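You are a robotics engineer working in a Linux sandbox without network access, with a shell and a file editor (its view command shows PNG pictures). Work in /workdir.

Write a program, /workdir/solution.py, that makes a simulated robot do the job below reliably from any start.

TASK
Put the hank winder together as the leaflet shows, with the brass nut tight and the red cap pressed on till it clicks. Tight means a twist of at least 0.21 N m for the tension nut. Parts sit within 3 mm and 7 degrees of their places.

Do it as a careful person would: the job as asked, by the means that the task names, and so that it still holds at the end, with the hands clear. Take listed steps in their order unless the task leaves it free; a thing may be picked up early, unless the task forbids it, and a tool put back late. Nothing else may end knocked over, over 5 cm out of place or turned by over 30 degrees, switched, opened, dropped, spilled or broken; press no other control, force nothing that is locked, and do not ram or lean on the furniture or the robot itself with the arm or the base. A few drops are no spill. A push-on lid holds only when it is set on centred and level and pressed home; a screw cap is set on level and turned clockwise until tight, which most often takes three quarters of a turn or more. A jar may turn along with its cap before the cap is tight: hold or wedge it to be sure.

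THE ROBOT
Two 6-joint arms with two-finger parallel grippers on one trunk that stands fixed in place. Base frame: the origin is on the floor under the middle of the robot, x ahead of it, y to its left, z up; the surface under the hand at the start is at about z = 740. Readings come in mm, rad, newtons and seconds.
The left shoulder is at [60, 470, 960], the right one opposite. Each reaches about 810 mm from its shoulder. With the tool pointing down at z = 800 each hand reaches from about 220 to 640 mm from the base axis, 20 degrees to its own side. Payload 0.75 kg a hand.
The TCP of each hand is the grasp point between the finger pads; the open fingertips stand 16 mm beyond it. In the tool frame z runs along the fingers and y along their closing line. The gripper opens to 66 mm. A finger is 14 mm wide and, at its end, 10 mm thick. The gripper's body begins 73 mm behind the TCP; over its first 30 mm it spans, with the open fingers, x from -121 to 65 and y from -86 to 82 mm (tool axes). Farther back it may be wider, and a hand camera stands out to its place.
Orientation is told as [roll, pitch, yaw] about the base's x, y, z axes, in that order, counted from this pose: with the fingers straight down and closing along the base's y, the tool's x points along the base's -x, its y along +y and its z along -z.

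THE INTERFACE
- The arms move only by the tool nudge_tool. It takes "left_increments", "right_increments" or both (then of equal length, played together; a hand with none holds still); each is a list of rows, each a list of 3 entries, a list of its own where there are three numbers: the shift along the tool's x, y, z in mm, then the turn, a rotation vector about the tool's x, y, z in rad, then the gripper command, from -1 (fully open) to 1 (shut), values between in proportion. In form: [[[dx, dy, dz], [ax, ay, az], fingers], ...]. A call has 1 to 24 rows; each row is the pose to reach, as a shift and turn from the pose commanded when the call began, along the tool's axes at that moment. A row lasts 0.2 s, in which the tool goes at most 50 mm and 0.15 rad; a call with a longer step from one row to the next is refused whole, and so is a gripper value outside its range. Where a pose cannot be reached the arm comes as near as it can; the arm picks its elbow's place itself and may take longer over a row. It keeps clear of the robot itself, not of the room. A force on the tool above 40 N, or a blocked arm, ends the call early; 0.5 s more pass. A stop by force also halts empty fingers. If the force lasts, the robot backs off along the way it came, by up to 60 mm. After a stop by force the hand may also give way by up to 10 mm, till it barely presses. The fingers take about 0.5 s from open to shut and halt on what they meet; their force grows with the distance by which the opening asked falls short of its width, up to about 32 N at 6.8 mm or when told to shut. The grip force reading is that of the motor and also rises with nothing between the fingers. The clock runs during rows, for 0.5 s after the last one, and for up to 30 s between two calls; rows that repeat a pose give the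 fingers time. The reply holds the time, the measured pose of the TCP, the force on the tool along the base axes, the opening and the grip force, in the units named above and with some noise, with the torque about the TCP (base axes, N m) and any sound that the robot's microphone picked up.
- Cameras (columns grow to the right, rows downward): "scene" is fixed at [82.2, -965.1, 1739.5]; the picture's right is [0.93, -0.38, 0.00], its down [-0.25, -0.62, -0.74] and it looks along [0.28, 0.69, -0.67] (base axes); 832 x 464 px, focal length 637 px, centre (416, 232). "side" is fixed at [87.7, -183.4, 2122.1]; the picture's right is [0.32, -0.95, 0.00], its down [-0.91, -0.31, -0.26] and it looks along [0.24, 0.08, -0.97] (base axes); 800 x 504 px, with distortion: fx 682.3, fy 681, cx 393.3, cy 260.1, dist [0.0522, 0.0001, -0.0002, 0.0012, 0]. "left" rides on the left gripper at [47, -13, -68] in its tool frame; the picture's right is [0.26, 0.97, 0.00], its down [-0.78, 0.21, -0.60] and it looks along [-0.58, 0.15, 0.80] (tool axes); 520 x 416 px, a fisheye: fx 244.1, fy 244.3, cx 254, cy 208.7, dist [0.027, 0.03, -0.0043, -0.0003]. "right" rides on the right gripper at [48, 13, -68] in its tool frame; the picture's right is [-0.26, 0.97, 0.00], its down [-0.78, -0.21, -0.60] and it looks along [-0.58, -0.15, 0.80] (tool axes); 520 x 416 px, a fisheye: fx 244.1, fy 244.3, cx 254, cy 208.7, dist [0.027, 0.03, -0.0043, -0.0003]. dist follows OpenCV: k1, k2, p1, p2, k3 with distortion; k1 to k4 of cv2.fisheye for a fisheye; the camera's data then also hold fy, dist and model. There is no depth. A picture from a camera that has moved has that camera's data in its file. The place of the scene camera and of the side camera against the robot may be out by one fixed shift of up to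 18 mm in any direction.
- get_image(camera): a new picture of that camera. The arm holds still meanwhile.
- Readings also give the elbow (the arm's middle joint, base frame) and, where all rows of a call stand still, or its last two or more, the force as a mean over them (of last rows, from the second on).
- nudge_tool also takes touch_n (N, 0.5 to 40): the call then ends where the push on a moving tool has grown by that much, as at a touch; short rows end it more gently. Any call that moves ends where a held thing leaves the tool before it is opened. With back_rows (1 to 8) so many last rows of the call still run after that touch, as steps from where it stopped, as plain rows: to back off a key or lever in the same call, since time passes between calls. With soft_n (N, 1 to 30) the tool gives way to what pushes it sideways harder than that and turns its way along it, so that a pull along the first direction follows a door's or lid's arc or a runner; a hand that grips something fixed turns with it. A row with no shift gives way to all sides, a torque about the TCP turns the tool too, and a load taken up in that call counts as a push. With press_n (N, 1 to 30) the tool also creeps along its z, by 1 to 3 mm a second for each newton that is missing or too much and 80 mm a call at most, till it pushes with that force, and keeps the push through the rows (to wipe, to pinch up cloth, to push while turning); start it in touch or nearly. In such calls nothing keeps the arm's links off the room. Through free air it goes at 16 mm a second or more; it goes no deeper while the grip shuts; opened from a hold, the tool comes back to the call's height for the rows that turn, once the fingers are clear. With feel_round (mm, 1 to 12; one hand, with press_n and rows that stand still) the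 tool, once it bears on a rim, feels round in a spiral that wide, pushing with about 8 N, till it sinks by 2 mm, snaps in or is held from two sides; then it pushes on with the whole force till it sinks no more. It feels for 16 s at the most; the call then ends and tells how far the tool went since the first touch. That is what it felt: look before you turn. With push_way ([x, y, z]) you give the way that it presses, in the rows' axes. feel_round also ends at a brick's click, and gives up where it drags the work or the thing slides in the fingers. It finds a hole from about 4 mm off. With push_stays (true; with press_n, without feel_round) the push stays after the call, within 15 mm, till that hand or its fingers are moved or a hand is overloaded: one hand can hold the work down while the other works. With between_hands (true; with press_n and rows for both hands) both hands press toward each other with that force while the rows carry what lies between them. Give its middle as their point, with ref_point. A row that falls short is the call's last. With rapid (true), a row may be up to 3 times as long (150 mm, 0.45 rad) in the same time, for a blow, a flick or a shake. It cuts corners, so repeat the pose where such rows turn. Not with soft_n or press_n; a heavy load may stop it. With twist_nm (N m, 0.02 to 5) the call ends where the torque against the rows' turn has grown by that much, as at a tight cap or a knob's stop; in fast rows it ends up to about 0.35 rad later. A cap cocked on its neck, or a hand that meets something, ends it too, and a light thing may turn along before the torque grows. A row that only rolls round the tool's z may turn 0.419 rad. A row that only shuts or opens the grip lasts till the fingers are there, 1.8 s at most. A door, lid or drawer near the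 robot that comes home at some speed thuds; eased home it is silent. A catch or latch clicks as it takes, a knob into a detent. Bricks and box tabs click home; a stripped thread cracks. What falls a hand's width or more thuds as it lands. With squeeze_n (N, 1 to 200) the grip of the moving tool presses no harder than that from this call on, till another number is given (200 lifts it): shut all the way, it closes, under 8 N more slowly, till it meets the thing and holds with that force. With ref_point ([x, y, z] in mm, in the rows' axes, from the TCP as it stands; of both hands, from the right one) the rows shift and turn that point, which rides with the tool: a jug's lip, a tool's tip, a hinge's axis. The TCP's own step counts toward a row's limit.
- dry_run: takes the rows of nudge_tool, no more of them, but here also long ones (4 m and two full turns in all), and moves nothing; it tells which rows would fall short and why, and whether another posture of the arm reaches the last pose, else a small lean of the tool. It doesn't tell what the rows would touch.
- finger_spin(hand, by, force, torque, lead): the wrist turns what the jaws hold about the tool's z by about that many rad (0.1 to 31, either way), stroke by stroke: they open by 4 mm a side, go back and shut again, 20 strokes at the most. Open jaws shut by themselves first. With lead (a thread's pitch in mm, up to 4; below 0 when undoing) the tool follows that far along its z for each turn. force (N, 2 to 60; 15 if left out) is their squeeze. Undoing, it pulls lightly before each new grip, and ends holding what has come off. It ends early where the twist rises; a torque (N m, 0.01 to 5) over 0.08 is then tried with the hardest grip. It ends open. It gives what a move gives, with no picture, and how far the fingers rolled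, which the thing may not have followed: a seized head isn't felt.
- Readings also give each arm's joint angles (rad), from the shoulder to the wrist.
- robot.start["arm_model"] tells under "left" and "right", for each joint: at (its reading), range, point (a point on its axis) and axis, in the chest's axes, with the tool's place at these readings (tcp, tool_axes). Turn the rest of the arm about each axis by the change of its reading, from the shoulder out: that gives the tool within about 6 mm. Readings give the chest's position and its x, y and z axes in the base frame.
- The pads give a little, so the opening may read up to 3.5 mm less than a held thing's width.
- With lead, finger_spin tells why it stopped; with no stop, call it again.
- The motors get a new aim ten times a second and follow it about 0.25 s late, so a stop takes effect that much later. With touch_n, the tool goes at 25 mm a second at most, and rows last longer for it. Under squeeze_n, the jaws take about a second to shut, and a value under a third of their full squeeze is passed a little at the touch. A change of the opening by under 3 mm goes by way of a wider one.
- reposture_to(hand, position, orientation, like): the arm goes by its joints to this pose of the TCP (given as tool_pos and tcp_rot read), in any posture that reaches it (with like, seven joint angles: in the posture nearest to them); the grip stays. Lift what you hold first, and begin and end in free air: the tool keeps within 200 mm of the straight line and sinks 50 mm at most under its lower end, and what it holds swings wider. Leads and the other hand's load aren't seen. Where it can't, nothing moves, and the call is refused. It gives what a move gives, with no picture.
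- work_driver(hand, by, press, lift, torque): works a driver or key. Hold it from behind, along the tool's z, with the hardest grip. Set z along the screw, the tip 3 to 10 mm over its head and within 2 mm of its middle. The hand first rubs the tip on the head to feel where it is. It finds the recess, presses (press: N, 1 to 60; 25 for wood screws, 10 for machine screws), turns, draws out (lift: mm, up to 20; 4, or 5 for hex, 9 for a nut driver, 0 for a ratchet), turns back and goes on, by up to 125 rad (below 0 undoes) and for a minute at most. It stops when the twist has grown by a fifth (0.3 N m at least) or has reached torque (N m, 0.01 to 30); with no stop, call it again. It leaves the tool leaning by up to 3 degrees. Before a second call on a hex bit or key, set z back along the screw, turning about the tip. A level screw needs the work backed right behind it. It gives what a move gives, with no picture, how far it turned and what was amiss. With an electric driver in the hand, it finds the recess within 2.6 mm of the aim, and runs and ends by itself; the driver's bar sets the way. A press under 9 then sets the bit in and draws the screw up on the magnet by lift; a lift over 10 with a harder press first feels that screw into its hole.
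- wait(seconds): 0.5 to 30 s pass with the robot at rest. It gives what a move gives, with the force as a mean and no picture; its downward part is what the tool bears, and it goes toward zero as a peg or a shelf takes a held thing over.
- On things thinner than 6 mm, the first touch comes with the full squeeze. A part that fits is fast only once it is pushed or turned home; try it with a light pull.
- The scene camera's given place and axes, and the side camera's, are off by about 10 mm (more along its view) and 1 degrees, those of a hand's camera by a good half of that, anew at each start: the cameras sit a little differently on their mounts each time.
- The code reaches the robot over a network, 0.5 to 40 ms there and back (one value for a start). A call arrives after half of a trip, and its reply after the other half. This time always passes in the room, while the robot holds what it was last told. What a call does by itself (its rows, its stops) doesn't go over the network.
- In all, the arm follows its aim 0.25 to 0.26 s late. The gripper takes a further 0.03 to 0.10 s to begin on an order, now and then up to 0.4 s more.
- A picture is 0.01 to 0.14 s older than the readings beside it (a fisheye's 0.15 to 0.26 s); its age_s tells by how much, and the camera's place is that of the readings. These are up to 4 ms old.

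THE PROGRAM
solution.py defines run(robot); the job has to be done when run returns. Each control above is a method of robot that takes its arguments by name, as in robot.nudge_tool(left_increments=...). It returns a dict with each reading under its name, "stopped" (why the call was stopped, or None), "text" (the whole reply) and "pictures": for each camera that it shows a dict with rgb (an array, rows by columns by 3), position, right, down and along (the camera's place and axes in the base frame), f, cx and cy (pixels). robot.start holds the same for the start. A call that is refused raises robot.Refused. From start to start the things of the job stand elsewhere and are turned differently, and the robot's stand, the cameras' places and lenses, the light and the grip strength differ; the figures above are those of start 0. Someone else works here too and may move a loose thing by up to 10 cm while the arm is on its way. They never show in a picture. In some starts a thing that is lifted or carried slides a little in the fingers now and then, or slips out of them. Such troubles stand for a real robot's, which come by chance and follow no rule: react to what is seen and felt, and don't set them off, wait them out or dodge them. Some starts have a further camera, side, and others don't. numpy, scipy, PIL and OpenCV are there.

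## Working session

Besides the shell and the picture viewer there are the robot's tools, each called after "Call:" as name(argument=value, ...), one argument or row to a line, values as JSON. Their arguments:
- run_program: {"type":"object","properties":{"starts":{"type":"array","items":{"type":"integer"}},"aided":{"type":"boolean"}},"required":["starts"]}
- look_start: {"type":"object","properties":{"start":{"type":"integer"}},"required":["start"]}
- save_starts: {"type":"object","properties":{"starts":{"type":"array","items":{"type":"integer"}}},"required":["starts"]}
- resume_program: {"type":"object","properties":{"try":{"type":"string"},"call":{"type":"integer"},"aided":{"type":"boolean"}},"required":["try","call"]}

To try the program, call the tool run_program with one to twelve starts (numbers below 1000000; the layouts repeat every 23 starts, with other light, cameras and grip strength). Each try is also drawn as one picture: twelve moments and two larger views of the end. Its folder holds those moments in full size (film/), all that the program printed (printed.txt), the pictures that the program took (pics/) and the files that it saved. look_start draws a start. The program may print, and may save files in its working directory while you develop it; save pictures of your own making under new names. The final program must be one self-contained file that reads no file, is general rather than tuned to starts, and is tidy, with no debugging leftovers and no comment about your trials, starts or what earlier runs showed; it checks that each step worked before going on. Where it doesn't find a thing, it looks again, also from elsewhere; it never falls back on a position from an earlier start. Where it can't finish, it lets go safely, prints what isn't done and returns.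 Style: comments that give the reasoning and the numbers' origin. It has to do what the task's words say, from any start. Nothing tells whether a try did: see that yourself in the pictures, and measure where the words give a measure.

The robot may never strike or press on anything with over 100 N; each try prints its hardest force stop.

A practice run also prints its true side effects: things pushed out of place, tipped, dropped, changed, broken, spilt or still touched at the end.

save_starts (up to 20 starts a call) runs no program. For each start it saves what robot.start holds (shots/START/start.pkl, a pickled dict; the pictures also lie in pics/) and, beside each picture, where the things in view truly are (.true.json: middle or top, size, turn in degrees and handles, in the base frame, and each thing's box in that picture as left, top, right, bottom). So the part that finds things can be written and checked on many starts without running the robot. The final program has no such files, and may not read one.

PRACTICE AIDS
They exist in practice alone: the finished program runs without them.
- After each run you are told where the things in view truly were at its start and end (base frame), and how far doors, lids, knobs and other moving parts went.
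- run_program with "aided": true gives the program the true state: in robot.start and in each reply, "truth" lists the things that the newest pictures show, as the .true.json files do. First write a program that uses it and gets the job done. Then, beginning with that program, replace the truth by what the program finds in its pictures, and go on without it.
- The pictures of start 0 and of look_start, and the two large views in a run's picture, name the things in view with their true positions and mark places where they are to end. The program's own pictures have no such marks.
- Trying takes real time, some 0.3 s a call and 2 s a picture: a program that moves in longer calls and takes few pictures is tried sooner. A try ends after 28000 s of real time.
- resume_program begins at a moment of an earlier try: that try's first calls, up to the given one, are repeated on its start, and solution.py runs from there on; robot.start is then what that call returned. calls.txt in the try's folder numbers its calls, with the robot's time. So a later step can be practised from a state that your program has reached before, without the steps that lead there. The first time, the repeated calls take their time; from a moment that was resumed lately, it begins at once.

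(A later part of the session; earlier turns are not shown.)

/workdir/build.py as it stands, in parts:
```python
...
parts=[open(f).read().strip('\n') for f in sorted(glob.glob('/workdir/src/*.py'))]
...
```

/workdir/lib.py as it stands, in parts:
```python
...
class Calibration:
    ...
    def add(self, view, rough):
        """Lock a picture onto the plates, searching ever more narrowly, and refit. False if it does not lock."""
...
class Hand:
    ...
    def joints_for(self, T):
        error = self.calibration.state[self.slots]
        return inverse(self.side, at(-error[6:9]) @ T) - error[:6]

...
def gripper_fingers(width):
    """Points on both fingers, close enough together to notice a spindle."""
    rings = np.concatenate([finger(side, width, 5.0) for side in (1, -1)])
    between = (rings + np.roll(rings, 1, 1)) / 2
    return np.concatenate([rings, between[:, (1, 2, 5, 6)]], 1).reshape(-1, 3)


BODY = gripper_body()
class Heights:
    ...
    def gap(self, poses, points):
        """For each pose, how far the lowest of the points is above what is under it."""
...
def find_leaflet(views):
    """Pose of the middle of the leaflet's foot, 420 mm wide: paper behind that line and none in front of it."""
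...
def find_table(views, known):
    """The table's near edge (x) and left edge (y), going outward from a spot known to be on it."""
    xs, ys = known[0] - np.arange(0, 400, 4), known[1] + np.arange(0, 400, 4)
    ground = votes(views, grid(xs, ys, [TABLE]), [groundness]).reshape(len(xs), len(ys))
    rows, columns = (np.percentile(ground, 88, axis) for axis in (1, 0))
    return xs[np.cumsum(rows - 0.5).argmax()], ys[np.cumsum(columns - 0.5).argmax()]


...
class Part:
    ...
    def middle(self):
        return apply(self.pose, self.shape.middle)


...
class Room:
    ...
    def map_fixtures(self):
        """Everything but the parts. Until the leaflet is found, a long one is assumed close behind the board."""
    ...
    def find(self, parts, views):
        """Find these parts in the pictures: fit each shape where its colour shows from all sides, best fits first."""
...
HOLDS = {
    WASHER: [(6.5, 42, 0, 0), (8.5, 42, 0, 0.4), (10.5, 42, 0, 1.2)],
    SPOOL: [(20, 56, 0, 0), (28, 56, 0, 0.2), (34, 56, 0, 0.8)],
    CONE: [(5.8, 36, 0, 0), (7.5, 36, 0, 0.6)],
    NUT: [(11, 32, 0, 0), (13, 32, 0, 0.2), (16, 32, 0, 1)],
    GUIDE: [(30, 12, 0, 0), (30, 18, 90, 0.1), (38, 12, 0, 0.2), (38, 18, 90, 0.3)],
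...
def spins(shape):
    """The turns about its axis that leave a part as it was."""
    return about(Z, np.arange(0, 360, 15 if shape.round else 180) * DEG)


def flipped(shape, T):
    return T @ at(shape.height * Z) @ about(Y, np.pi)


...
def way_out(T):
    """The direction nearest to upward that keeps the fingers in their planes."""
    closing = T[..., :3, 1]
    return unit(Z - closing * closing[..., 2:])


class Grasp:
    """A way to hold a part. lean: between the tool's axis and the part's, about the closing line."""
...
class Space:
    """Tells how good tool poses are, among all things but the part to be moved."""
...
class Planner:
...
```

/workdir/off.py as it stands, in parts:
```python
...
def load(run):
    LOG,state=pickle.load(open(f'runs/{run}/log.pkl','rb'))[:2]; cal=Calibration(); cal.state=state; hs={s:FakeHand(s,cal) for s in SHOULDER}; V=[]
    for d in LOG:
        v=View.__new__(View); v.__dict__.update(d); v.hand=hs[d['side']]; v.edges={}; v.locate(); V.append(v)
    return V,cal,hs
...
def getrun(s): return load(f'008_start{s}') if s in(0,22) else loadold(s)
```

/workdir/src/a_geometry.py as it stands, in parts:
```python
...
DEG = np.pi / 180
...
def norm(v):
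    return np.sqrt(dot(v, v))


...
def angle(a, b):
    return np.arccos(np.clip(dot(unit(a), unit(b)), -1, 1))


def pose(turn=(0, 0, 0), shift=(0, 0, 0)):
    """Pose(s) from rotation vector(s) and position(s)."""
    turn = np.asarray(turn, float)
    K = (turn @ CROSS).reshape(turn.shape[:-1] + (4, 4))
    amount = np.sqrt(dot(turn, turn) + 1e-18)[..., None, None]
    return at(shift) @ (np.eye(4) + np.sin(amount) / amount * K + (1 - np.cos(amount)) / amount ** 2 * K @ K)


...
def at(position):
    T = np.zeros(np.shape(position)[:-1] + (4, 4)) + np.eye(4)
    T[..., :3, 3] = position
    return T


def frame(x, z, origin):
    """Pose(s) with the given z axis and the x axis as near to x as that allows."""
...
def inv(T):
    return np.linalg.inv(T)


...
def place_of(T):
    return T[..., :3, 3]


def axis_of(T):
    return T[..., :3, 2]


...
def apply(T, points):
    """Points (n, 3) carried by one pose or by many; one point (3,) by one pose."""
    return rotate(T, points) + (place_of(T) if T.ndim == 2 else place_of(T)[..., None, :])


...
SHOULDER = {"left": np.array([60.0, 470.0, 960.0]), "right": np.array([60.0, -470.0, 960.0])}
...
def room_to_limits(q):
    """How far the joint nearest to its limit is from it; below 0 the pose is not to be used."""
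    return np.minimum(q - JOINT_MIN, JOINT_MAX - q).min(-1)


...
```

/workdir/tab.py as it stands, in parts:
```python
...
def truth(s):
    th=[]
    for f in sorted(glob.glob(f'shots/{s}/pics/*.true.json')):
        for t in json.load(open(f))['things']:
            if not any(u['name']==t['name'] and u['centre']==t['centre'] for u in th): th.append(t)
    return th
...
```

```bash
cd /workdir; cat src/e_room.py src/f_plan.py
```

```text
# ------------------------------------------------------------------------------------------------ the room

BOARD_TOP, BASE_TOP = 749.0, 754.0
# On the base, in its frame: place and height of the tip.
FEED_SPINDLE, ARM_SPINDLE, SOCKET = np.array([[0, 115, 834.0], [0, -65, 810.0], [0, 52, 773.0]])
PAPER = ((-0.05, 0.2), (-0.15, 0.1), (0.35, 2.0))


def paleness(colours):
    """Steel and white plastic are brighter than the table, or at least a little warmer."""
    return likeness(colours, PALE) * np.clip(2 * colours[..., 2] + 9 * colours[..., 0] - 0.25, 0, 1)


def groundness(colours):
    table = np.exp(-0.5 * (norm(colours[..., :2]) / 0.03) ** 2) * (abs(colours[..., 2]) < 0.35)
    return np.maximum(table, np.maximum(*(norm(colours[..., :2] - c[:2]) < 0.1 for c in (WOOD, GREEN))))


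def post(x, y, top, radius):
    points = block((-radius, -radius, top), (radius, radius, top), 1)
    return points[norm(points[:, :2]) <= radius] + (x, y, 0)


def slab(x, y, top, half_x, half_y):
    return block((x - half_x, y - half_y, top), (x + half_x, y + half_y, top), 1.3)


def board_fittings():
    """The board's locating pins, rails, peg cups and the line guide's holder, in its frame."""
    pins = (-95, -120), (-95, -45), (-95, 30), (-95, 115), (-10, -125), (85, 115)
    return np.vstack([post(x, y, 755, 3) for x, y in pins] + [slab(-10, y, 757, 20, 4) for y in (-5, 85)]
                     + [post(90, y, 764, 11) for y in (-50, 20)] + [slab(90, -125, 765, 16, 13)])


def gripper_body():
    """Points on the rail, the cameras and the wrist, in tool axes, some 4 mm larger than measured."""
    return np.vstack([block((-37, -82, -102), (37, 82, -72), 9), block((35, -32, -100), (72, 32, -60), 9),
                      block((-124, -32, -142), (-60, 32, -92), 12), block((-45, -45, -240), (50, 45, -110), 25)])


@lru_cache(maxsize=32)
def gripper_fingers(width):
    """Points on both fingers, close enough together to notice a spindle."""
    rings = np.concatenate([finger(side, width, 5.0) for side in (1, -1)])
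    between = (rings + np.roll(rings, 1, 1)) / 2
    return np.concatenate([rings, between[:, (1, 2, 5, 6)]], 1).reshape(-1, 3)


BODY = gripper_body()


class Heights:
    """The height of whatever stands on the table, on a 2 mm grid."""

    CORNER, STEP, SIZE = np.array([100.0, -900.0]), 2.0, (450, 800)

    def __init__(self, z=None):
        self.z = np.full(self.SIZE, TABLE, np.float32) if z is None else z

    def cells(self, points):
        index = ((points[..., :2] - self.CORNER) / self.STEP + 0.5).astype(int)
        return np.clip(index[..., 0], 0, self.SIZE[0] - 1), np.clip(index[..., 1], 0, self.SIZE[1] - 1)

    def plus(self, *clouds):
        z = self.z.copy()
        for points in clouds:
            np.maximum.at(z, self.cells(points), points[:, 2])
        return Heights(z)

    def widened(self, margin, operation=cv2.dilate):
        size = 2 * round(margin / self.STEP) + 1
        return Heights(operation(self.z, cv2.getStructuringElement(cv2.MORPH_ELLIPSE if size > 3 else 0, (size, size))))

    def under(self, points):
        return self.z[self.cells(points)]

    def gap(self, poses, points):
        """For each pose, how far the lowest of the points is above what is under it."""
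        gaps = [np.zeros(0)]
        for first in range(0, len(poses), 100):
            moved = apply(poses[first:first + 100], points)
            gaps.append((moved[..., 2] - self.under(moved)).min(1))
        return np.concatenate(gaps)


def votes(views, points, tests, on_table=None):
    """For each colour test, the share of the pictures in which each point looks that colour; near ones count more.

    Floor and leaflet are pale as well, so paleness counts only where the line of sight ends on_table.
    """
    totals, weights = np.zeros((len(tests), len(points))), np.full(len(points), 0.15)
    for view in views:
        uv = view.project(points)
        weight = view.clear(uv) * np.minimum(250 / norm(points - view.eye), 1) ** 3
        seen = np.nonzero(weight > 0.08)[0]
        colours = view.colour(uv[seen])
        weights[seen] += weight[seen]
        behind = view.eye + (points[seen] - view.eye) * ((TABLE - view.eye[2]) / (points[seen, 2:] - view.eye[2]))
        for total, test in zip(totals, tests):
            total[seen] += weight[seen] * test(colours) * (on_table(behind) if test is paleness else 1)
    return totals / weights


def find_leaflet(views):
    """Pose of the middle of the leaflet's foot, 420 mm wide: paper behind that line and none in front of it."""
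    xs, ys, best = np.arange(450, 900, 4), np.arange(-700, 500, 4), (0.3, None)
    paper = votes(views, grid(xs, ys, [TABLE]), [partial(likeness, ranges=PAPER)]).reshape(len(xs), len(ys))
    for yaw in np.arange(-18, 19, 1.5) * DEG:
        spots = apply(about(Z, yaw), grid(xs, ys, [TABLE]))
        turned = sample(paper, (spots[:, 1::-1] - (ys[0], xs[0])) / 4).reshape(paper.shape)
        strip = cv2.blur(turned, (420 // 4, 3))
        score = (strip[4:] - strip[:-4]).ravel()
        if score.max() > best[0]:
            best = score.max(), pose(yaw * Z, spots[score.argmax() + 2 * len(ys)])
    return best[1]


def find_table(views, known):
    """The table's near edge (x) and left edge (y), going outward from a spot known to be on it."""
    xs, ys = known[0] - np.arange(0, 400, 4), known[1] + np.arange(0, 400, 4)
    ground = votes(views, grid(xs, ys, [TABLE]), [groundness]).reshape(len(xs), len(ys))
    rows, columns = (np.percentile(ground, 88, axis) for axis in (1, 0))
    return xs[np.cumsum(rows - 0.5).argmax()], ys[np.cumsum(columns - 0.5).argmax()]


def leaflet_points(foot):
    """The sheet leans back 134 mm on its way up to 265 mm; it is taken 8 mm nearer and 25 mm wider on either side."""
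    points = block((-8, -235, 0), (200, 235, 0), 1.3)
    points[:, 2] = np.minimum((points[:, 0] + 10) * 265 / 134, 275)
    return apply(foot, points)


class Part:
    def __init__(self, shape):
        self.shape = shape
        self.pose = None  # unknown until it is found
        self.views = []  # the pictures that show it where it lies now
        self.fitted = False  # in its place on the winder

    @property
    def middle(self):
        return apply(self.pose, self.shape.middle)


def telling_views(views, spot, count=3):
    """The nearest pictures that show spot well and from clearly different directions."""
    around = spot + 12 * np.vstack([np.eye(3), -np.eye(3)])
    shown = {view: view.clear(view.project(around)).mean() for view in views}
    chosen = []
    for view in sorted(views, key=lambda view: norm(view.eye - spot) / (shown[view] + 0.01) ** 2):
        if shown[view] > 0.6 and all(angle(view.eye - spot, other.eye - spot) > 15 * DEG for other in chosen):
            chosen.append(view)
    return chosen[:count]


class Room:
    def __init__(self, calibration):
        self.calibration = calibration
        self.parts = [Part(shape) for shape in (WASHER, SPOOL, CONE, NUT, GUIDE, BUSH, ARM, CAP, PEG, PEG)]
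        self.leaflet = self.near_edge = self.left_edge = None
        self.fixtures = Heights()

    @property
    def board(self):
        return BOARD.pose(self.calibration.state)

    @property
    def base(self):
        return BASE.pose(self.calibration.state)

    def map_fixtures(self):
        """Everything but the parts. Until the leaflet is found, a long one is assumed close behind the board."""
        on_board = np.vstack([slab(0, 0, BOARD_TOP, *BOARD.half), board_fittings()])
        on_base = np.vstack([slab(0, 0, BASE_TOP, *BASE.half), post(*FEED_SPINDLE, 4), post(*ARM_SPINDLE, 4),
                             slab(*SOCKET, 16, 13), slab(0, -400, 800, 250, 170)])  # the last is the other kit
        feet = [self.leaflet] if self.leaflet is not None else [
            at((self.board[0, 3] + 170, y, TABLE)) for y in (-400, 0, 400)]
        self.fixtures = Heights().plus(apply(self.board, on_board), apply(self.base, on_base), *map(leaflet_points, feet))

    def heights(self, without=None):
        return self.fixtures.plus(*(apply(part.pose, part.shape.solid) for part in self.parts
                                    if part.pose is not None and part is not without))

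    def on_table(self, points):
        """Which points lie over the open table, at least 6 mm inside its edges and in front of the leaflet."""
        from_leaflet = apply(inv(self.leaflet), points)
        return ((points[:, 0] > self.near_edge + 6) & (points[:, 1] < self.left_edge - 6)
                & ((from_leaflet[:, 0] < -6) | (abs(from_leaflet[:, 1]) > 225 + np.maximum(from_leaflet[:, 0], 0))))

    def find(self, parts, views):
        """Find these parts in the pictures: fit each shape where its colour shows from all sides, best fits first."""
        xs, ys = np.arange(self.near_edge - 10, 780, 3), np.arange(self.base[1, 3] - 230, self.left_edge + 10, 3)
        spots = grid(xs, ys, [TABLE])
        spots[:, 2] = self.fixtures.widened(6, cv2.erode).under(spots)

        def blurred(values, size):
            return cv2.GaussianBlur(values.reshape(len(xs), -1), (0, 0), size / 3).ravel()

        shapes = list(dict.fromkeys(part.shape for part in parts))
        tests = [paleness if shape.paints[0] is PALE else partial(likeness, ranges=shape.paints[0]) for shape in shapes]
        levels = np.array([votes(views, spots + height * Z, tests, self.on_table) for height in (9, 22, 40)])
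        self.candidates = candidates = []
        for k, shape in enumerate(shapes):
            strength = (spots[:, 2] < 760) * np.max([blurred(level, 0.5 * min(shape.radius, 16))
                                      for level in levels[:3 if shape.height > 30 else 2, k]], 0)
            extent = max(shape.radius, shape.height / 2)
            lookalikes = sum(part.shape.paints[0] is shape.paints[0] for part in self.parts)
            for tried in range(lookalikes + 2):
                if strength.max() < (0.1 if tried < lookalikes else 0.3):
                    break
                spot = spots[strength.argmax()].copy()
                core = (norm(spots - spot) < 1.7 * extent) & (strength > 0.7 * strength.max())
                spot[:2] = spots[core, :2].mean(0)
                strength[norm(spots[:, :2] - spot[:2]) < 1.1 * extent + 8] = 0
                chosen = telling_views(views, spot + 12 * Z)
                if len(chosen) > 1:
                    candidates.append((Fit(shape, chosen, resting_poses(shape, spot)), shape, chosen))
        for part in parts:
            part.pose = None
        for fit, shape, chosen in sorted(candidates, key=lambda candidate: -candidate[0].score):
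            middle = apply(fit.pose, shape.middle)
            taken = any(norm(part.middle - middle) < 16 for part in self.parts if part.pose is not None)
            wanted = [part for part in parts if part.shape is shape and part.pose is None]
            if wanted and not taken and fit.good:
                wanted[0].pose, wanted[0].views = fit.pose, chosen
# ------------------------------------------------------------------------------------------------ planning a move

# Where to take hold, as (height on the part, its width there, azimuth of the closing line, cost), best first.
HOLDS = {
    WASHER: [(6.5, 42, 0, 0), (8.5, 42, 0, 0.4), (10.5, 42, 0, 1.2)],
    SPOOL: [(20, 56, 0, 0), (28, 56, 0, 0.2), (34, 56, 0, 0.8)],
    CONE: [(5.8, 36, 0, 0), (7.5, 36, 0, 0.6)],
    NUT: [(11, 32, 0, 0), (13, 32, 0, 0.2), (16, 32, 0, 1)],
    GUIDE: [(30, 12, 0, 0), (30, 18, 90, 0.1), (38, 12, 0, 0.2), (38, 18, 90, 0.3)],
    BUSH: [(13, 26, 0, 0), (18, 26, 0, 0.2), (23, 26, 0, 0.8)],
    ARM: [(7, 28, 0, 0), (10, 28, 0, 0.3), (13, 28, 0, 1)],
    CAP: [(7.5, 22, 0, 0), (10, 22, 0, 0.3), (13, 22, 0, 1)],
    PEG: [(38, 16, 0, 0), (30, 16, 0, 0.2), (46, 16, 0, 0.4)],
}


def spins(shape):
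    """The turns about its axis that leave a part as it was."""
    return about(Z, np.arange(0, 360, 15 if shape.round else 180) * DEG)


def flipped(shape, T):
    return T @ at(shape.height * Z) @ about(Y, np.pi)


def spread(shape, width):
    """The opening with which the fingers pass a part of that width, 7 mm clear of it on either side."""
    return min(OPEN, (2 * shape.radius if shape.round else width) + 14)


def way_out(T):
    """The direction nearest to upward that keeps the fingers in their planes."""
    closing = T[..., :3, 1]
    return unit(Z - closing * closing[..., 2:])


class Grasp:
    """A way to hold a part. lean: between the tool's axis and the part's, about the closing line."""

    def __init__(self, shape, hold, lean):
        height, self.width, azimuth, cost = hold
        self.tool = at(height * Z) @ about(Z, azimuth * DEG) @ about(Y, lean) @ POINTING_DOWN @ at(-BITE)
        self.lean, self.opening = lean, spread(shape, self.width)
        # Below 0 the camera sees the part from the side, which shows its tilt best.
        self.cost = cost + (1.6 if lean < 0 else 2.4) * min(abs(lean), np.pi - abs(lean)) ** 2


class Space:
    """Tells how good tool poses are, among all things but the part to be moved."""

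    def __init__(self, room, part):
        others = room.heights(without=part)
        self.tight, self.wide = others.widened(2), others.widened(8)
        self.body = room.heights().widened(6)

    def costs(self, hand, tools, opening, rises=(0, 60), picking=False):
        """Infinite for poses out of reach, at any of the rises above them, or where the gripper would touch."""
        costs = np.full(len(tools), np.inf)
        index = np.nonzero(axis_of(tools)[:, 2] < -np.cos(62 * DEG))[0]
        for rise in rises:
            index = index[room_to_limits(hand.joints_for(at(rise * Z) @ tools[index])) > 0]
        fingers = gripper_fingers(opening)
        for back in (0, 15) if picking else (0,):
            index = index[self.tight.gap(at(back * way_out(tools[index])) @ tools[index], fingers) > 1.0]
        index = index[(self.body if picking else self.wide).gap(tools[index], BODY) > 3]
        q = hand.joints_for(tools[index])
        costs[index] = (0.8 * (self.wide.gap(tools[index], fingers) < 0) + 0.5 * (self.wide.gap(tools[index], BODY) < 15)
                        + 1.5 * abs(tools[index, 2, 1]) + 0.4 * (1 + axis_of(tools[index])[:, 2])
                        + 2 * np.maximum(0.7 - q[:, 2], 0) + 2 * np.maximum(0.55 - q[:, 4], 0)  # nearly singular
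                        + 0.15 * q[:, 3] ** 2 + 0.03 * q[:, 5] ** 2)
        return costs

    def best(self, hand, tools, opening, near=False, **options):
        """Cost and index of the best pose; near: one that takes little moving is preferred."""
        costs = self.costs(hand, tools, opening, **options)
        if near:
            costs += 0.8 * np.minimum(norm(hand.joints_for(tools) - hand.q), 0.6)
        return costs.min(), costs.argmin()


class Seat:
    """Where a part is to end (pose), and how far above that it first meets the spindle or the hole (depth)."""

    def __init__(self, pose, depth=0.0, final=True):
        self.pose, self.depth, self.final = pose, depth, final


class Move:
    """A part picked with a hand at a tool pose and taken to a seat."""

    def __init__(self, cost, hand, grasp, tool, seat=None):
        self.cost, self.hand, self.grasp, self.tool, self.seat = cost, hand, grasp, tool, seat


class Planner:
    LEANS = np.arange(-180, 180, 7.5) * DEG
    RELAY = 2.0  # the cost of setting a part down on the way

    def __init__(self, room, hands, part, seat):
        self.room, self.hands, self.shape, self.seat = room, hands, part.shape, seat
        self.space = Space(room, part)
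        self.grasps = [Grasp(self.shape, hold, lean) for hold in HOLDS[self.shape] for lean in self.LEANS]
        self.fitting = {}

    def fitting_cost(self, hand, grasp):
        """Of putting the part in its seat with this grasp. The nut must be held straight, to be turned."""
        if (hand, grasp) not in self.fitting:
            cost = np.inf
            if abs(grasp.lean) < (5 if self.shape is NUT else 55) * DEG:
                tools = self.seat.pose @ spins(self.shape) @ grasp.tool
                cost = self.space.best(hand, tools, grasp.opening, rises=(0, self.seat.depth + 25))[0]
            self.fitting[hand, grasp] = cost
        return self.fitting[hand, grasp]

    def picks(self, T, grasps, near=None):
        """For each hand and grasp, the best way to pick the part up from pose T."""
        shape = self.shape
        if shape.round:  # so that one of the spins has the closing line level
            T = frame(Z + 1e-3 * X, axis_of(T), place_of(T))
        poses = np.concatenate([side @ spins(shape) for side in ([T, flipped(shape, T)] if shape.reversible else [T])])
        moves = []
        for hand in self.hands:
            for grasp in grasps:
                tools = poses @ grasp.tool
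                cost, index = self.space.best(hand, tools, grasp.opening, hand is near, picking=True)
                if np.isfinite(cost):
                    moves.append(Move(cost + grasp.cost + (0.5 if near not in (None, hand) else 0), hand, grasp, tools[index]))
        return sorted(moves, key=lambda move: move.cost)

    def direct(self, picks):
        best = Move(np.inf, None, None, None)
        for move in picks:
            if move.cost < best.cost and move.cost + self.fitting_cost(move.hand, move.grasp) < best.cost:
                best = Move(move.cost + self.fitting_cost(move.hand, move.grasp), move.hand, move.grasp, move.tool, self.seat)
        return best

    def free_spots(self, count=4):
        """Flat, roomy spots between the plates' outer edges, as well within both arms' reach as may be."""
        board, base = place_of(self.room.board), place_of(self.room.base)
        reach = min(self.shape.radius, 30) + 8
        spots = grid(board[0] + np.arange(-125, 100, 8), np.arange(base[1], board[1] + 130, 8), [0])
        heights = self.space.tight
        spots[:, 2] = heights.under(spots)
        flat = heights.widened(reach).under(spots) - heights.widened(0.6 * reach, cv2.erode).under(spots) < 1
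        spots = spots[flat & (spots[:, 2] < BOARD_TOP + 1) & (spots[:, 0] > self.room.near_edge + 55)]
        right, left = (norm((spots - SHOULDER[side])[:, :2]) for side in ("right", "left"))
        costs = np.maximum(right - 560, 0) / 40 + np.maximum(left - 560, 0) / 80
        for margin in (12, 25, 45):
            costs += np.minimum((heights.widened(reach + margin).under(spots) - spots[:, 2]) / 30, 0.5)
        chosen = []
        for spot in spots[np.argsort(costs)]:
            if len(chosen) < count and all(norm(spot - other) > 40 for other in chosen):
                chosen.append(spot)
        return chosen

    def set_down(self, spot, tilt, azimuth):
        """The part's poses, all round, just above spot with its axis tilted about the closing line."""
        T = about(Z, azimuth) @ about(Y, tilt) @ about(Z, -azimuth) @ at(-self.shape.middle)
        return at(spot - Z * apply(T, self.shape.solid)[:, 2].min()) @ about(Z, np.arange(0, 360, 15) * DEG) @ T

    def plan(self, T, near=None):
        """The first move of the best way from pose T to the seat, or None."""
        picks = self.picks(T, self.grasps, near)
        best = self.direct(picks)
        if best.cost < self.RELAY + (picks[0].cost if picks else 0):
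            return best
        return self.relay(picks, best)

    def relay(self, picks, best):
        """Set the part down upright, or so nearly that it falls upright; failing that, on its side."""
        upright = [grasp for grasp in self.grasps if abs(grasp.lean) < 40 * DEG and grasp.cost < 0.7]
        # A peg stands on its thin pin only if set down straight; the squat parts right themselves from 25 degrees.
        slack = (0,) if self.shape in (PEG, GUIDE, ARM) else (0, 8, 16, 24)
        tilts = [(sign * tilt, 0.06 * tilt) for tilt in slack for sign in ((1, -1) if tilt else (1,))]
        tilts += [(tilt, 5 + 0.03 * abs(abs(tilt) - 90)) for tilt in (90, -90, 105, -105)]
        for spot in self.free_spots():
            onward = 0.0 if self.shape is ARM else self.direct(self.picks(at(spot), upright)).cost
            for move in picks:
                for tilt, penalty in tilts:
                    cost = move.cost + self.RELAY + onward + penalty
                    if cost >= best.cost or abs(np.angle(np.exp(1j * (move.grasp.lean + tilt * DEG)))) > 60 * DEG:
                        continue
                    poses = self.set_down(spot, tilt * DEG, np.arctan2(move.grasp.tool[1, 1], move.grasp.tool[0, 1]) - np.pi / 2)
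                    costs = self.space.costs(move.hand, poses @ move.grasp.tool, move.grasp.opening)
                    if self.shape is ARM:
                        costs += self.arm_costs(spot, poses, upright)
                    if cost + costs.min() < best.cost:
                        best = Move(cost + costs.min(), move.hand, move.grasp, move.tool, Seat(poses[costs.argmin()], final=False))
        return best if best.hand else None

    def arm_costs(self, spot, poses, grasps):
        """The long arm needs room to lie, and can be reached only when it lies the right way round."""
        key = tuple(spot)
        if key not in self.fitting:
            fits = self.space.wide.gap(poses, self.shape.solid[::7]) > -1
            self.fitting[key] = np.array([self.direct(self.picks(T, grasps)).cost if ok else np.inf
                                          for T, ok in zip(poses, fits)])
        return self.fitting[key]
```

```bash
cd /workdir; cat src/g_worker.py src/h_task.py; for f in build.py dbg.py exp2.py off.py t.py t2.py mont.py crop.py tab.py; do echo "#### $f"; cat $f; done
```

```text
# ------------------------------------------------------------------------------------------------ moving and looking

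class Worker:
    """Moves the hands about the room without touching anything, and looks at things."""

    def __init__(self, robot):
        self.robot, self.calibration = robot, Calibration()
        self.right, self.left = self.hands = [Hand(robot, side, self.calibration) for side in ("right", "left")]
        self.room = Room(self.calibration)

    def rest_pose(self, hand):
        """Above the arm's own foot, clear of the table and of the other arm."""
        return at(SHOULDER[hand.side] + (220, 0, 70)) @ POINTING_DOWN

    def travel(self, hand, goal, load=np.zeros((0, 3)), without=None, pace=26.0):
        """Go up as far as needed, across and down to goal. load: points of what the hand holds, in tool axes."""
        for other in self.hands:
            if other is not hand and norm(place_of(other.tool) - place_of(self.rest_pose(other))) > 60:
                self.cross(other, self.rest_pose(other), load[:0], None, 30.0)
        self.cross(hand, goal, load, without, pace)

    def cross(self, hand, goal, load, without, pace):
        heights = self.room.heights(without).widened(10)
        points = np.vstack([BODY, gripper_fingers(max(hand.opening, hand.width)), load])
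        for _ in range(3):
            start = hand.tool
            for rise, drop in sorted(grid(*[(0, 15, 30, 50, 75, 100, 140, 200)] * 2), key=sum):
                over, above = at(rise * Z) @ start, at(drop * Z) @ goal
                path = hand.line(above, pace, over)
                if heights.gap(np.concatenate([[over], hand.tool_at(path)]), points).min() > 10:
                    break
            else:
                raise Trouble("no free way")
            path = [*(hand.line(over, pace) if rise else []), *path, *(hand.line(goal, pace, above) if drop else [])]
            if hand.play(path + path[-1:]):
                return
            hand.go(at(25 * Z) @ hand.tool, 10)
        raise Trouble("the way is blocked")

    def look(self, hand, rough=False):
        view = hand.look()
        self.calibration.add(view, rough)
        return view

    def look_at(self, spot, distance, earlier=(), hands=None, varied=False):
        """Take a picture of spot with the tool distance from it, from another direction than the earlier ones.

        varied: from wrist angles unlike those of the pictures so far, which is what calibration needs.
        """
        azimuth, lean, roll = grid(np.arange(0, 360, 30), (0, 15, 30, 45), np.arange(0, 360, 30)).T * DEG
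        heights = self.room.heights().widened(14)
        for back in (distance, distance + 50, distance + 100):
            poses = at(spot) @ about(Z, azimuth) @ about(Y, -lean) @ about(Z, roll) @ POINTING_DOWN @ at(-back * Z)
            options = []
            for hand in hands or self.hands:
                q = hand.joints_for(poses)
                eyes = apply(poses, np.array([[48.0, 0, -68]]))[:, 0]
                cost = 0.2 * norm(q - hand.q) + 0.5 * lean + 0.5 * np.maximum(abs(q[:, 3]) - 0.9, 0)
                for view in earlier:
                    cost += 4 * np.maximum(35 * DEG - angle(eyes - spot, view.eye - spot), 0)
                if varied:
                    used = [view.q for view in self.calibration.views if view.hand is hand] + [hand.q]
                    cost -= np.min([norm((q - other) * (1, 1, 1, 1.5, 1.5, 0.6)) for other in used], 0)
                # Until an arm is calibrated, and the parts are found, the hand keeps well above the tallest part.
                usable = (room_to_limits(q) > 0.05) & (place_of(poses)[:, 2] > (870 if varied else 0))
                options += [(cost[k], hand, poses[k]) for k in np.nonzero(usable)[0]]
            for _, hand, goal in sorted(options, key=lambda option: option[0]):
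                if heights.gap(goal[None], np.vstack([BODY, gripper_fingers(OPEN)]))[0] > 18:
                    if hand.opening < OPEN:
                        hand.grip(OPEN)
                    self.travel(hand, goal)
                    return self.look(hand, varied)
        return None

    def sweep(self, varied=False):
        """Pictures of the whole work area, each hand taking the spots on its side."""
        board, base = self.room.board, self.room.base
        plan = [(self.right, base, ((0, -80), (-60, 60), (70, 100))),
                (self.right, board, ((130, -160), (130, -60), (20, -90), (-130, -140), (-110, -30), (0, 0))),
                (self.left, board, ((-130, 150), (0, 160), (130, 160), (140, 50), (110, -60), (0, -40), (-90, -110),
                                    (-120, 40)))]
        views = [self.look_at(apply(plate, np.array([x, y, BOARD_TOP])), 150, hands=[hand], varied=varied)
                 for hand, plate, spots in plan for x, y in spots]
        return [view for view in views if view]

    def survey(self):
        """Find the plates from high up, calibrate both arms on them, then find the leaflet and the parts."""
        for x, y in ((400, -120), (400, -250), (340, -30), (480, -200), (420, -400)):
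            self.travel(self.right, at((x, y, 1050)) @ POINTING_DOWN)
            view = self.right.look()
            if self.calibration.find_plates(view) and self.calibration.add(view, True):
                break
        else:
            raise Trouble("the base and the parts board are not to be seen")
        self.room.map_fixtures()
        self.travel(self.left, at((380, self.room.board[1, 3] + 80, 1040)) @ POINTING_DOWN)
        views = [view, self.look(self.left, True)] + self.sweep(True)
        for view in views:
            view.locate()
        self.room.leaflet = find_leaflet(views)
        self.room.near_edge, self.room.left_edge = find_table(views, place_of(self.room.board))
        self.room.map_fixtures()
        self.room.find(self.room.parts, views)
# ------------------------------------------------------------------------------------------------ the job

class Assembler(Worker):
    def seat_of(self, part):
        """Each part rests on the one before it."""
        shape, base = part.shape, self.room.base
        for tip, stack in ((FEED_SPINDLE, (WASHER, SPOOL, CONE, NUT)), (ARM_SPINDLE, (BUSH, ARM, CAP)), (SOCKET, (GUIDE,))):
            if shape in stack:
                z = BASE_TOP + sum(below.height for below in stack[:stack.index(shape)])
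                return Seat(base @ pose((shape is ARM) * 90 * DEG * Z, (tip[0], tip[1], z)), tip[2] - z)
        arm = self.part(ARM).pose
        holes = [arm @ at((x, 0, ARM.height - PIN_LENGTH)) for x in (PEG_HOLE, -PEG_HOLE)]
        taken = [other.pose for other in self.room.parts if other.shape is PEG and other.fitted]
        hole = next(hole for hole in holes if all(norm(place_of(hole) - place_of(T)) > 30 for T in taken))
        return Seat(hole, PIN_LENGTH)

    def part(self, shape):
        return next(part for part in self.room.parts if part.shape is shape)
#### build.py
import sys,glob
# build.py [extra.py]: concatenates src/*.py (+ an experiment that overrides run) into solution.py; lib.py is the plain one
parts=[open(f).read().strip('\n') for f in sorted(glob.glob('/workdir/src/*.py'))]
core='\n\n\n'.join(parts)+'\n'
open('/workdir/lib.py','w').write(core)
open('/workdir/solution.py','w').write(core+''.join('\n\n'+open(f).read() for f in sys.argv[1:]))
#### dbg.py
import pickle,time
np.set_printoptions(precision=2,suppress=True,linewidth=170)
LOG=[]; EXTRA={}
_look=Hand.look
def look(self):
    v=_look(self); d={k:getattr(v,k) for k in('q','width','raw','focal','centre','dist','read_mount','white')}; d.update(side=self.side,tag=EXTRA.get('tag',''),truth=self.reading.get('truth'),time=self.reading['time'],state=self.calibration.state); v.n=len(LOG); v.log=d; LOG.append(d); return v
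Hand.look=look
def save(cal): pickle.dump((LOG,cal.state,EXTRA),open('log.pkl','wb'))
def deg(a): return np.round(np.degrees(a),1)
def desc(T,shape): return '%s %s tilt %.1f'%(shape.name,apply(T,shape.middle).round(1),np.degrees(angle(axis_of(T),Z)))
#### exp2.py
def run(robot):
    w=Worker(robot)
    try: w.survey()
    finally: save(w.calibration)
    print(len(LOG),len(w.calibration.views),sum(p.pose is not None for p in w.room.parts),time.process_time())
#### off.py
import pickle,sys
import lib
from lib import *
from mont import mont
from crop import crop
from calv import grid as drawgrid
np.set_printoptions(precision=2,suppress=True,linewidth=170)
class FakeHand:
    def __init__(s,side,cal): s.side=side; s.calibration=cal; s.casts=[]; s.slots=slice(0,15) if side=='left' else slice(15,30)
    tool_at=Hand.tool_at; joints_for=Hand.joints_for
def load(run):
    LOG,state=pickle.load(open(f'runs/{run}/log.pkl','rb'))[:2]; cal=Calibration(); cal.state=state; hs={s:FakeHand(s,cal) for s in SHOULDER}; V=[]
    for d in LOG:
        v=View.__new__(View); v.__dict__.update(d); v.hand=hs[d['side']]; v.edges={}; v.locate(); V.append(v)
    return V,cal,hs
def plane(v,T,u,w,ur,wr,k,gamma=.6,step=10):
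    U,W=np.meshgrid(np.arange(*ur,1/k),np.arange(wr[1],wr[0],-1/k)); P=apply(T,(U[...,None]*u+W[...,None]*w).reshape(-1,3)).reshape(U.shape+(3,))
    im=sample(v.raw,v.project(P))[...,::-1]; im=(255*(im/255.)**gamma).astype(np.uint8)
    return drawgrid(im,ur[0],-wr[1],k,step,ysign=-1)
from tab import truth
def gauge(cal,s):
    th={t['name']:t for t in truth(s)}; b=th['winder parts board']
    return BOARD.pose(cal.state)@inv(pose((b['yaw']+90)*DEG*Z,(*b['centre'][:2],0)))
def loadold(s):
    fn=f'v/old{s}.pkl'
    import os
    if not os.path.exists(fn):
        log,pics=pickle.load(open(f'runs/006_start{s}/log.pkl','rb')); cal=Calibration(); hs={k:FakeHand(k,cal) for k in SHOULDER}; W=[]; found=False
        for p in [p for p in pics if p['cam']=='right']+[p for p in pics if p['cam']=='left']:
            h=hs[p['cam']]; h.q=inverse(h.side,read_pose(p['state'],h.side)); h.width=p['state'][h.side+'_width']; v=View(h,p); v.balance(); W.append(v)
            if not found: found=cal.find_plates(v)
            if found and h.width>60: cal.add(v,True)
        os.makedirs(f'runs/old_start{s}',exist_ok=True)
        pickle.dump(([dict({k:getattr(v,k) for k in('q','width','raw','focal','centre','dist','read_mount','white')},side=v.hand.side,tag='') for v in W if v.width>60],cal.state),open(f'runs/old_start{s}/log.pkl','wb')); open(fn,'w')
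    return load(f'old_start{s}')
NAMES={'cork drag washer':WASHER,'feed spool':SPOOL,'tension cone':CONE,'line guide':GUIDE,'arm bush':BUSH,'winding arm':ARM,'hank peg':PEG,'tension nut':NUT,'spindle cap':CAP}
def overlay(v,shape,T,size=200,r=None,text=''):
    c=apply(T,shape.middle); uv=v.project(c); r=244/norm(v.eye-c)*(r or max(shape.radius,shape.height/2)*1.35+8); im=crop(v.raw[...,::-1].copy(),*uv,r,size)
    e=shape.edges; eye=apply(inv(T),v.eye); a,b=(dot(eye-e[:,:3],e[:,k:k+3])>0 for k in(6,9)); m=((a!=b)|a&(e[:,15]>0))&shape.unhidden(e[:,:3],eye)
    U=v.project(apply(T,e[m,:3]))
    for u,ok in zip((U-uv)*size/(2*r)+size/2-.5,v.clear(U)): cv2.circle(im,(int(u[0]*16),int(u[1]*16)),12,(255,0,255) if ok else (0,128,0),-1,cv2.LINE_AA,4)
    cv2.putText(im,text,(2,12),0,.42,(0,255,255)); return im
def best_views(V,c,n=3):
    W=sorted([v for v in V if v.clear(v.project(c+15*np.vstack([np.eye(3),-np.eye(3)]))).all()],key=lambda v:norm(v.eye-c)); out=[]
    for v in W:
        if len(out)<n and all(angle(v.eye-c,w.eye-c)>.3 for w in out): out.append(v)
    return out
def getrun(s): return load(f'008_start{s}') if s in(0,22) else loadold(s)
#### t.py
from off import *
import time
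for s in (22,9,2,0,12,19):
    V,cal,hs=getrun(s); V=[v for v in V if v.tag!='grip'][::1 if s in(0,22) else 3]; Gm=gauge(cal,s); room=Room(cal); t0=time.time()
    room.leaflet=find_leaflet(V); room.near_edge, room.left_edge = find_table(V, place_of(room.board)); t1=time.time(); room.map_fixtures(); room.find(room.parts,V); print(s,len(V),place_of(room.leaflet),np.array([room.near_edge, room.left_edge]),place_of(room.board),'%.1f %.1f'%(t1-t0,time.time()-t1),len(room.candidates))
    bad=[]
    for p in room.parts:
        if p.pose is None: print('  MISSING',p.shape.name); continue
        d=min(norm((apply(Gm,np.array(t['centre']))-p.middle)[:2]) for t in truth(s) if NAMES.get(t['name']) is p.shape)
        if d>3.5: print('  off',p.shape.name,d)
    print('  false:',[(sh.name,round(f.quality,2),round(f.score)) for f,sh,_ in room.candidates if not any(p.pose is f.pose for p in room.parts)])
#### t2.py
from off import *
import time
for s in (22,9,2,0,12,19):
    V,cal,hs=getrun(s); V=[v for v in V if v.tag!='grip'][::1 if s in(0,22) else 3]; room=Room(cal)
    room.leaflet=find_leaflet(V); room.near_edge, room.left_edge = find_table(V, place_of(room.board)); room.map_fixtures(); room.find(room.parts,V)
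    A=Assembler.__new__(Assembler); A.room=room; out=[]
    for p in room.parts:
        if p.pose is None: continue
        t0=time.time(); seat=A.seat_of(p); o=p.shape.name[-5:]+':'
        for k in range(3):
            m=Planner(room,[hs['right'],hs['left']],p,seat).plan(p.pose)
            if m is None: o+='NONE'; break
            o+='%s%.0f(%.1f)'%(m.hand.side[0],np.degrees(m.grasp.lean),m.cost); p.pose=m.seat.pose
            if m.seat.final: break
            tl=np.degrees(angle(axis_of(p.pose),Z)); o+='>%d,%d/%.0f '%(*p.middle[:2],tl)
            if tl<30: p.pose=at(np.r_[p.middle[:2],apply(p.pose,p.shape.solid)[:,2].min()])@(about(Z,np.arctan2(p.pose[1,0],p.pose[0,0])))
        p.fitted=True; out.append(o+' %.0fs'%(time.time()-t0))
    print(s,' | '.join(out))
#### mont.py
import sys,cv2,glob,numpy as np
def mont(files,cols=4,scale=1.0,out='v/m.png'):
    ims=[]
    for f in files:
        im=cv2.imread(f) if isinstance(f,str) else f
        im=cv2.resize(im,None,fx=scale,fy=scale,interpolation=cv2.INTER_AREA if scale<1 else cv2.INTER_CUBIC)
        if isinstance(f,str): cv2.putText(im,f.split('/')[-1][:-4],(4,14),0,.5,(0,255,255),1)
        ims.append(im)
    H=max(i.shape[0] for i in ims);W=max(i.shape[1] for i in ims)
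    ims=[np.pad(i,((0,H-i.shape[0]),(0,W-i.shape[1]),(0,0))) for i in ims]
    while len(ims)%cols: ims.append(ims[0]*0)
    cv2.imwrite(out,np.vstack([np.hstack(ims[i:i+cols]) for i in range(0,len(ims),cols)]))
if __name__=='__main__':
    mont(sys.argv[4:],int(sys.argv[1]),float(sys.argv[2]),sys.argv[3])
#### crop.py
import sys,cv2,numpy as np
from mont import mont
def crop(f,x,y,r,size=420):
    im=cv2.imread(f) if isinstance(f,str) else f
    M=np.array([[size/(2*r),0,size/2-.5-x*size/(2*r)],[0,size/(2*r),size/2-.5-y*size/(2*r)]])
    return cv2.warpAffine(im,M,(size,size),flags=cv2.INTER_CUBIC)
#### tab.py
import json,glob,pickle
def truth(s):
    th=[]
    for f in sorted(glob.glob(f'shots/{s}/pics/*.true.json')):
        for t in json.load(open(f))['things']:
            if not any(u['name']==t['name'] and u['centre']==t['centre'] for u in th): th.append(t)
    return th
if __name__=='__main__':
    names=sorted({t['name'] for s in range(40) for t in truth(s)})
    for n in names:
        print(n)
        for s in list(range(23))+[23,24,25]:
            for t in truth(s):
                if t['name']==n: print('  ',s,t['centre'],t['size'],t['yaw'],t['tilt'],t['foot_top_z'],{k:v for k,v in t.items() if k not in('name','centre','size','yaw','tilt','foot_top_z','box')} or '')
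```

View /workdir/start0/pics/000_scene.png

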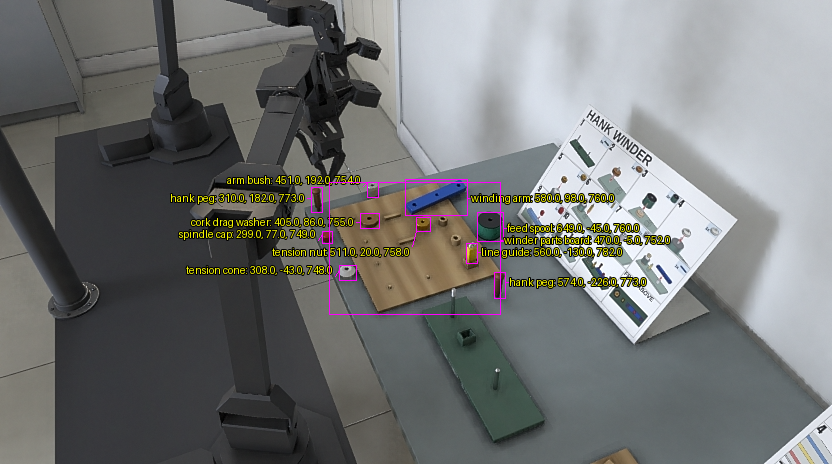

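```bash
cd /workdir; ls v | head -80; ls runs; python -c "
from tab import truth
for t in truth(0): print({k:v for k,v in t.items() if k!='box'})"
```

```text
005_start0.pkl
005_start0_cal.pkl
006_start12.pkl
006_start12_cal.pkl
006_start19.pkl
006_start19_cal.pkl
006_start2.pkl
006_start2_cal.pkl
006_start9.pkl
006_start9_cal.pkl
l.png
m.png
m2.png
old12.pkl
old19.pkl
old2.pkl
old9.pkl
003_start22
004_start0
005_start0
006_start12
006_start19
006_start2
006_start9
007_start2
008_start0
008_start22
old_start12
old_start19
old_start2
old_start9
{'name': 'cork drag washer', 'centre': [405.0, 86.0, 755.0], 'size': [42.0, 42.0, 12.0], 'yaw': 110.0, 'tilt': 0, 'foot_top_z': [749.0, 761.0]}
{'name': 'feed spool', 'centre': [649.0, -45.0, 760.0], 'size': [56.0, 56.0, 40.0], 'yaw': -63.0, 'tilt': 0, 'foot_top_z': [740.0, 780.0]}
{'name': 'tension cone', 'centre': [308.0, -43.0, 748.0], 'size': [36.0, 36.0, 16.0], 'yaw': 107.0, 'tilt': 0, 'foot_top_z': [740.0, 756.0]}
{'name': 'line guide', 'centre': [560.0, -130.0, 782.0], 'size': [12.0, 18.0, 66.0], 'yaw': -90.0, 'tilt': 0, 'foot_top_z': [749.0, 815.0]}
{'name': 'arm bush', 'centre': [451.0, 192.0, 754.0], 'size': [26.0, 26.0, 28.0], 'yaw': -41.0, 'tilt': 0, 'foot_top_z': [740.0, 768.0]}
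{'name': 'winding arm', 'centre': [580.0, 98.0, 760.0], 'size': [160.0, 28.0, 16.0], 'yaw': 11.0, 'tilt': 15, 'foot_top_z': [749.0, 772.0]}
{'name': 'hank peg', 'centre': [310.0, 182.0, 773.0], 'size': [21.0, 21.0, 67.0], 'yaw': -110.0, 'tilt': 0, 'foot_top_z': [740.0, 807.0]}
{'name': 'hank peg', 'centre': [574.0, -226.0, 773.0], 'size': [21.0, 21.0, 67.0], 'yaw': 65.0, 'tilt': 0, 'foot_top_z': [740.0, 807.0]}
{'name': 'tension nut', 'centre': [511.0, 20.0, 758.0], 'size': [32.0, 32.0, 19.0], 'yaw': 85.0, 'tilt': 0, 'foot_top_z': [749.0, 768.0]}
{'name': 'spindle cap', 'centre': [299.0, 77.0, 749.0], 'size': [22.0, 22.0, 19.0], 'yaw': -137.0, 'tilt': 0, 'foot_top_z': [740.0, 759.0]}
{'name': 'winder parts board', 'centre': [470.0, -5.0, 752.0], 'size': [340.0, 280.0, 25.0], 'yaw': -90.0, 'tilt': 0, 'foot_top_z': [740.0, 765.0]}
```

```bash
cd /workdir; cat > t3.py <<'E'
from off import *
import time,os
def getroom(s):
    V,cal,hs=getrun(s); V=[v for v in V if v.tag!='grip'][::1 if s in(0,22) else 3]; room=Room(cal)
    fn=f'v/room{s}.pkl'
    if os.path.exists(fn):
        room.leaflet,room.near_edge,room.left_edge,P=pickle.load(open(fn,'rb')); room.map_fixtures()
        for p,T in zip(room.parts,P): p.pose=T
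    else:
        room.leaflet=find_leaflet(V); room.near_edge, room.left_edge = find_table(V, place_of(room.board)); room.map_fixtures(); room.find(room.parts,V)
        pickle.dump((room.leaflet,room.near_edge,room.left_edge,[p.pose for p in room.parts]),open(fn,'wb'))
    return room,hs
def why(room,hs,p):
    sp=Space(room,p); shape=p.shape; T=p.pose
    if shape.round: T=frame(Z+1e-3*X,axis_of(T),place_of(T))
    poses=np.concatenate([side@spins(shape) for side in([T,flipped(shape,T)] if shape.reversible else [T])])
    print(shape.name,p.middle.round(),'tilt',np.degrees(angle(axis_of(T),Z)).round(),'axis',axis_of(p.pose),'x',p.pose[:3,0],'leaflet',place_of(room.leaflet).round(),'from leaflet',apply(inv(room.leaflet),p.middle).round())
    for h in hs.values():
        n=np.zeros(6,int); leans=set()
        for hold in HOLDS[shape]:
          for lean in Planner.LEANS:
            g=Grasp(shape,hold,lean); t=poses@g.tool
            t=t[axis_of(t)[:,2]<-np.cos(62*DEG)]; n[0]+=len(t)
            t=t[room_to_limits(h.joints_for(t))>0]; n[1]+=len(t)
            t=t[room_to_limits(h.joints_for(at(60*Z)@t))>0]; n[2]+=len(t)
            t=t[sp.tight.gap(t,gripper_fingers(g.opening))>1]; n[3]+=len(t)
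            t=t[sp.tight.gap(at(15*way_out(t))@t,gripper_fingers(g.opening))>1]; n[4]+=len(t)
            t=t[sp.body.gap(t,BODY)>3]; n[5]+=len(t)
            if len(t): leans.add(round(lean/DEG))
        print('  ',h.side,norm((p.middle-SHOULDER[h.side])[:2]).round(),n,sorted(leans))
if __name__=='__main__':
  for s,idx in((22,(8,9)),(0,(1,6,8,9)),(12,(4,))):
    room,hs=getroom(s)
    for i in idx: why(room,hs,room.parts[i])
E
python build.py; python t3.py
```

```text
peg [650. 102. 749.] tilt 87.0 axis [ 1.   -0.03  0.05] x [ 0.05  0.83 -0.56] leaflet [ 730. -276.  740.] from leaflet [-50. 383.   9.]
   left 695.0 [696  54  52   2   2   0] []
   right 822.0 [696   0   0   0   0   0] []
peg [642. -35. 775.] tilt 1.0 axis [-0.01  0.01  1.  ] x [ 0.43  0.9  -0.01] leaflet [ 730. -276.  740.] from leaflet [-69. 246.  35.]
   left 770.0 [1224    0    0    0    0    0] []
   right 726.0 [1224   35   35   22   22    2] [45]
spool [650. -49. 760.] tilt 0.0 axis [0.   0.01 1.  ] x [ 0.95  0.32 -0.  ] leaflet [ 751. -233.  740.] from leaflet [-91. 189.  20.]
   left 786.0 [2448    0    0    0    0    0] []
   right 725.0 [2448   21   21   19   19    0] []
winding arm [582.  95. 760.] tilt 15.0 axis [ 0.05 -0.26  0.97] x [ 0.98  0.19 -0.  ] leaflet [ 751. -233.  740.] from leaflet [-152.  336.   20.]
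   left 643.0 [204   0   0   0   0   0] []
   right 769.0 [204   0   0   0   0   0] []
peg [ 574. -228.  776.] tilt 2.0 axis [-0.03 -0.    1.  ] x [0.61 0.79 0.02] leaflet [ 751. -233.  740.] from leaflet [-177.   14.   36.]
   left 867.0 [1224    0    0    0    0    0] []
   right 568.0 [1224  696  679  676  676  491] [-60, -52, -45, -38, -30, -22, -15, -7, 0, 7, 15, 22, 30, 38, 45, 52]
peg [312. 181. 774.] tilt 1.0 axis [-0.02 -0.01  1.  ] x [0.6  0.8  0.02] leaflet [ 751. -233.  740.] from leaflet [-417.  437.   34.]
   left 383.0 [1224 1071 1052 1052 1052  921] [-60, -52, -45, -38, -30, -22, -15, -7, 0, 7, 15, 22, 30, 38, 45, 52]
   right 698.0 [1224  102   95   95   95   66] [-60, -52, -45, -38, 38, 45, 52]
line guide [591. -27. 772.] tilt 2.0 axis [0.03 0.02 1.  ] x [ 0.99  0.09 -0.04] leaflet [ 722. -190.  740.] from leaflet [-113.  175.   32.]
   left 727.0 [132   0   0   0   0   0] []
   right 692.0 [132  12  12   5   5   0] []
```

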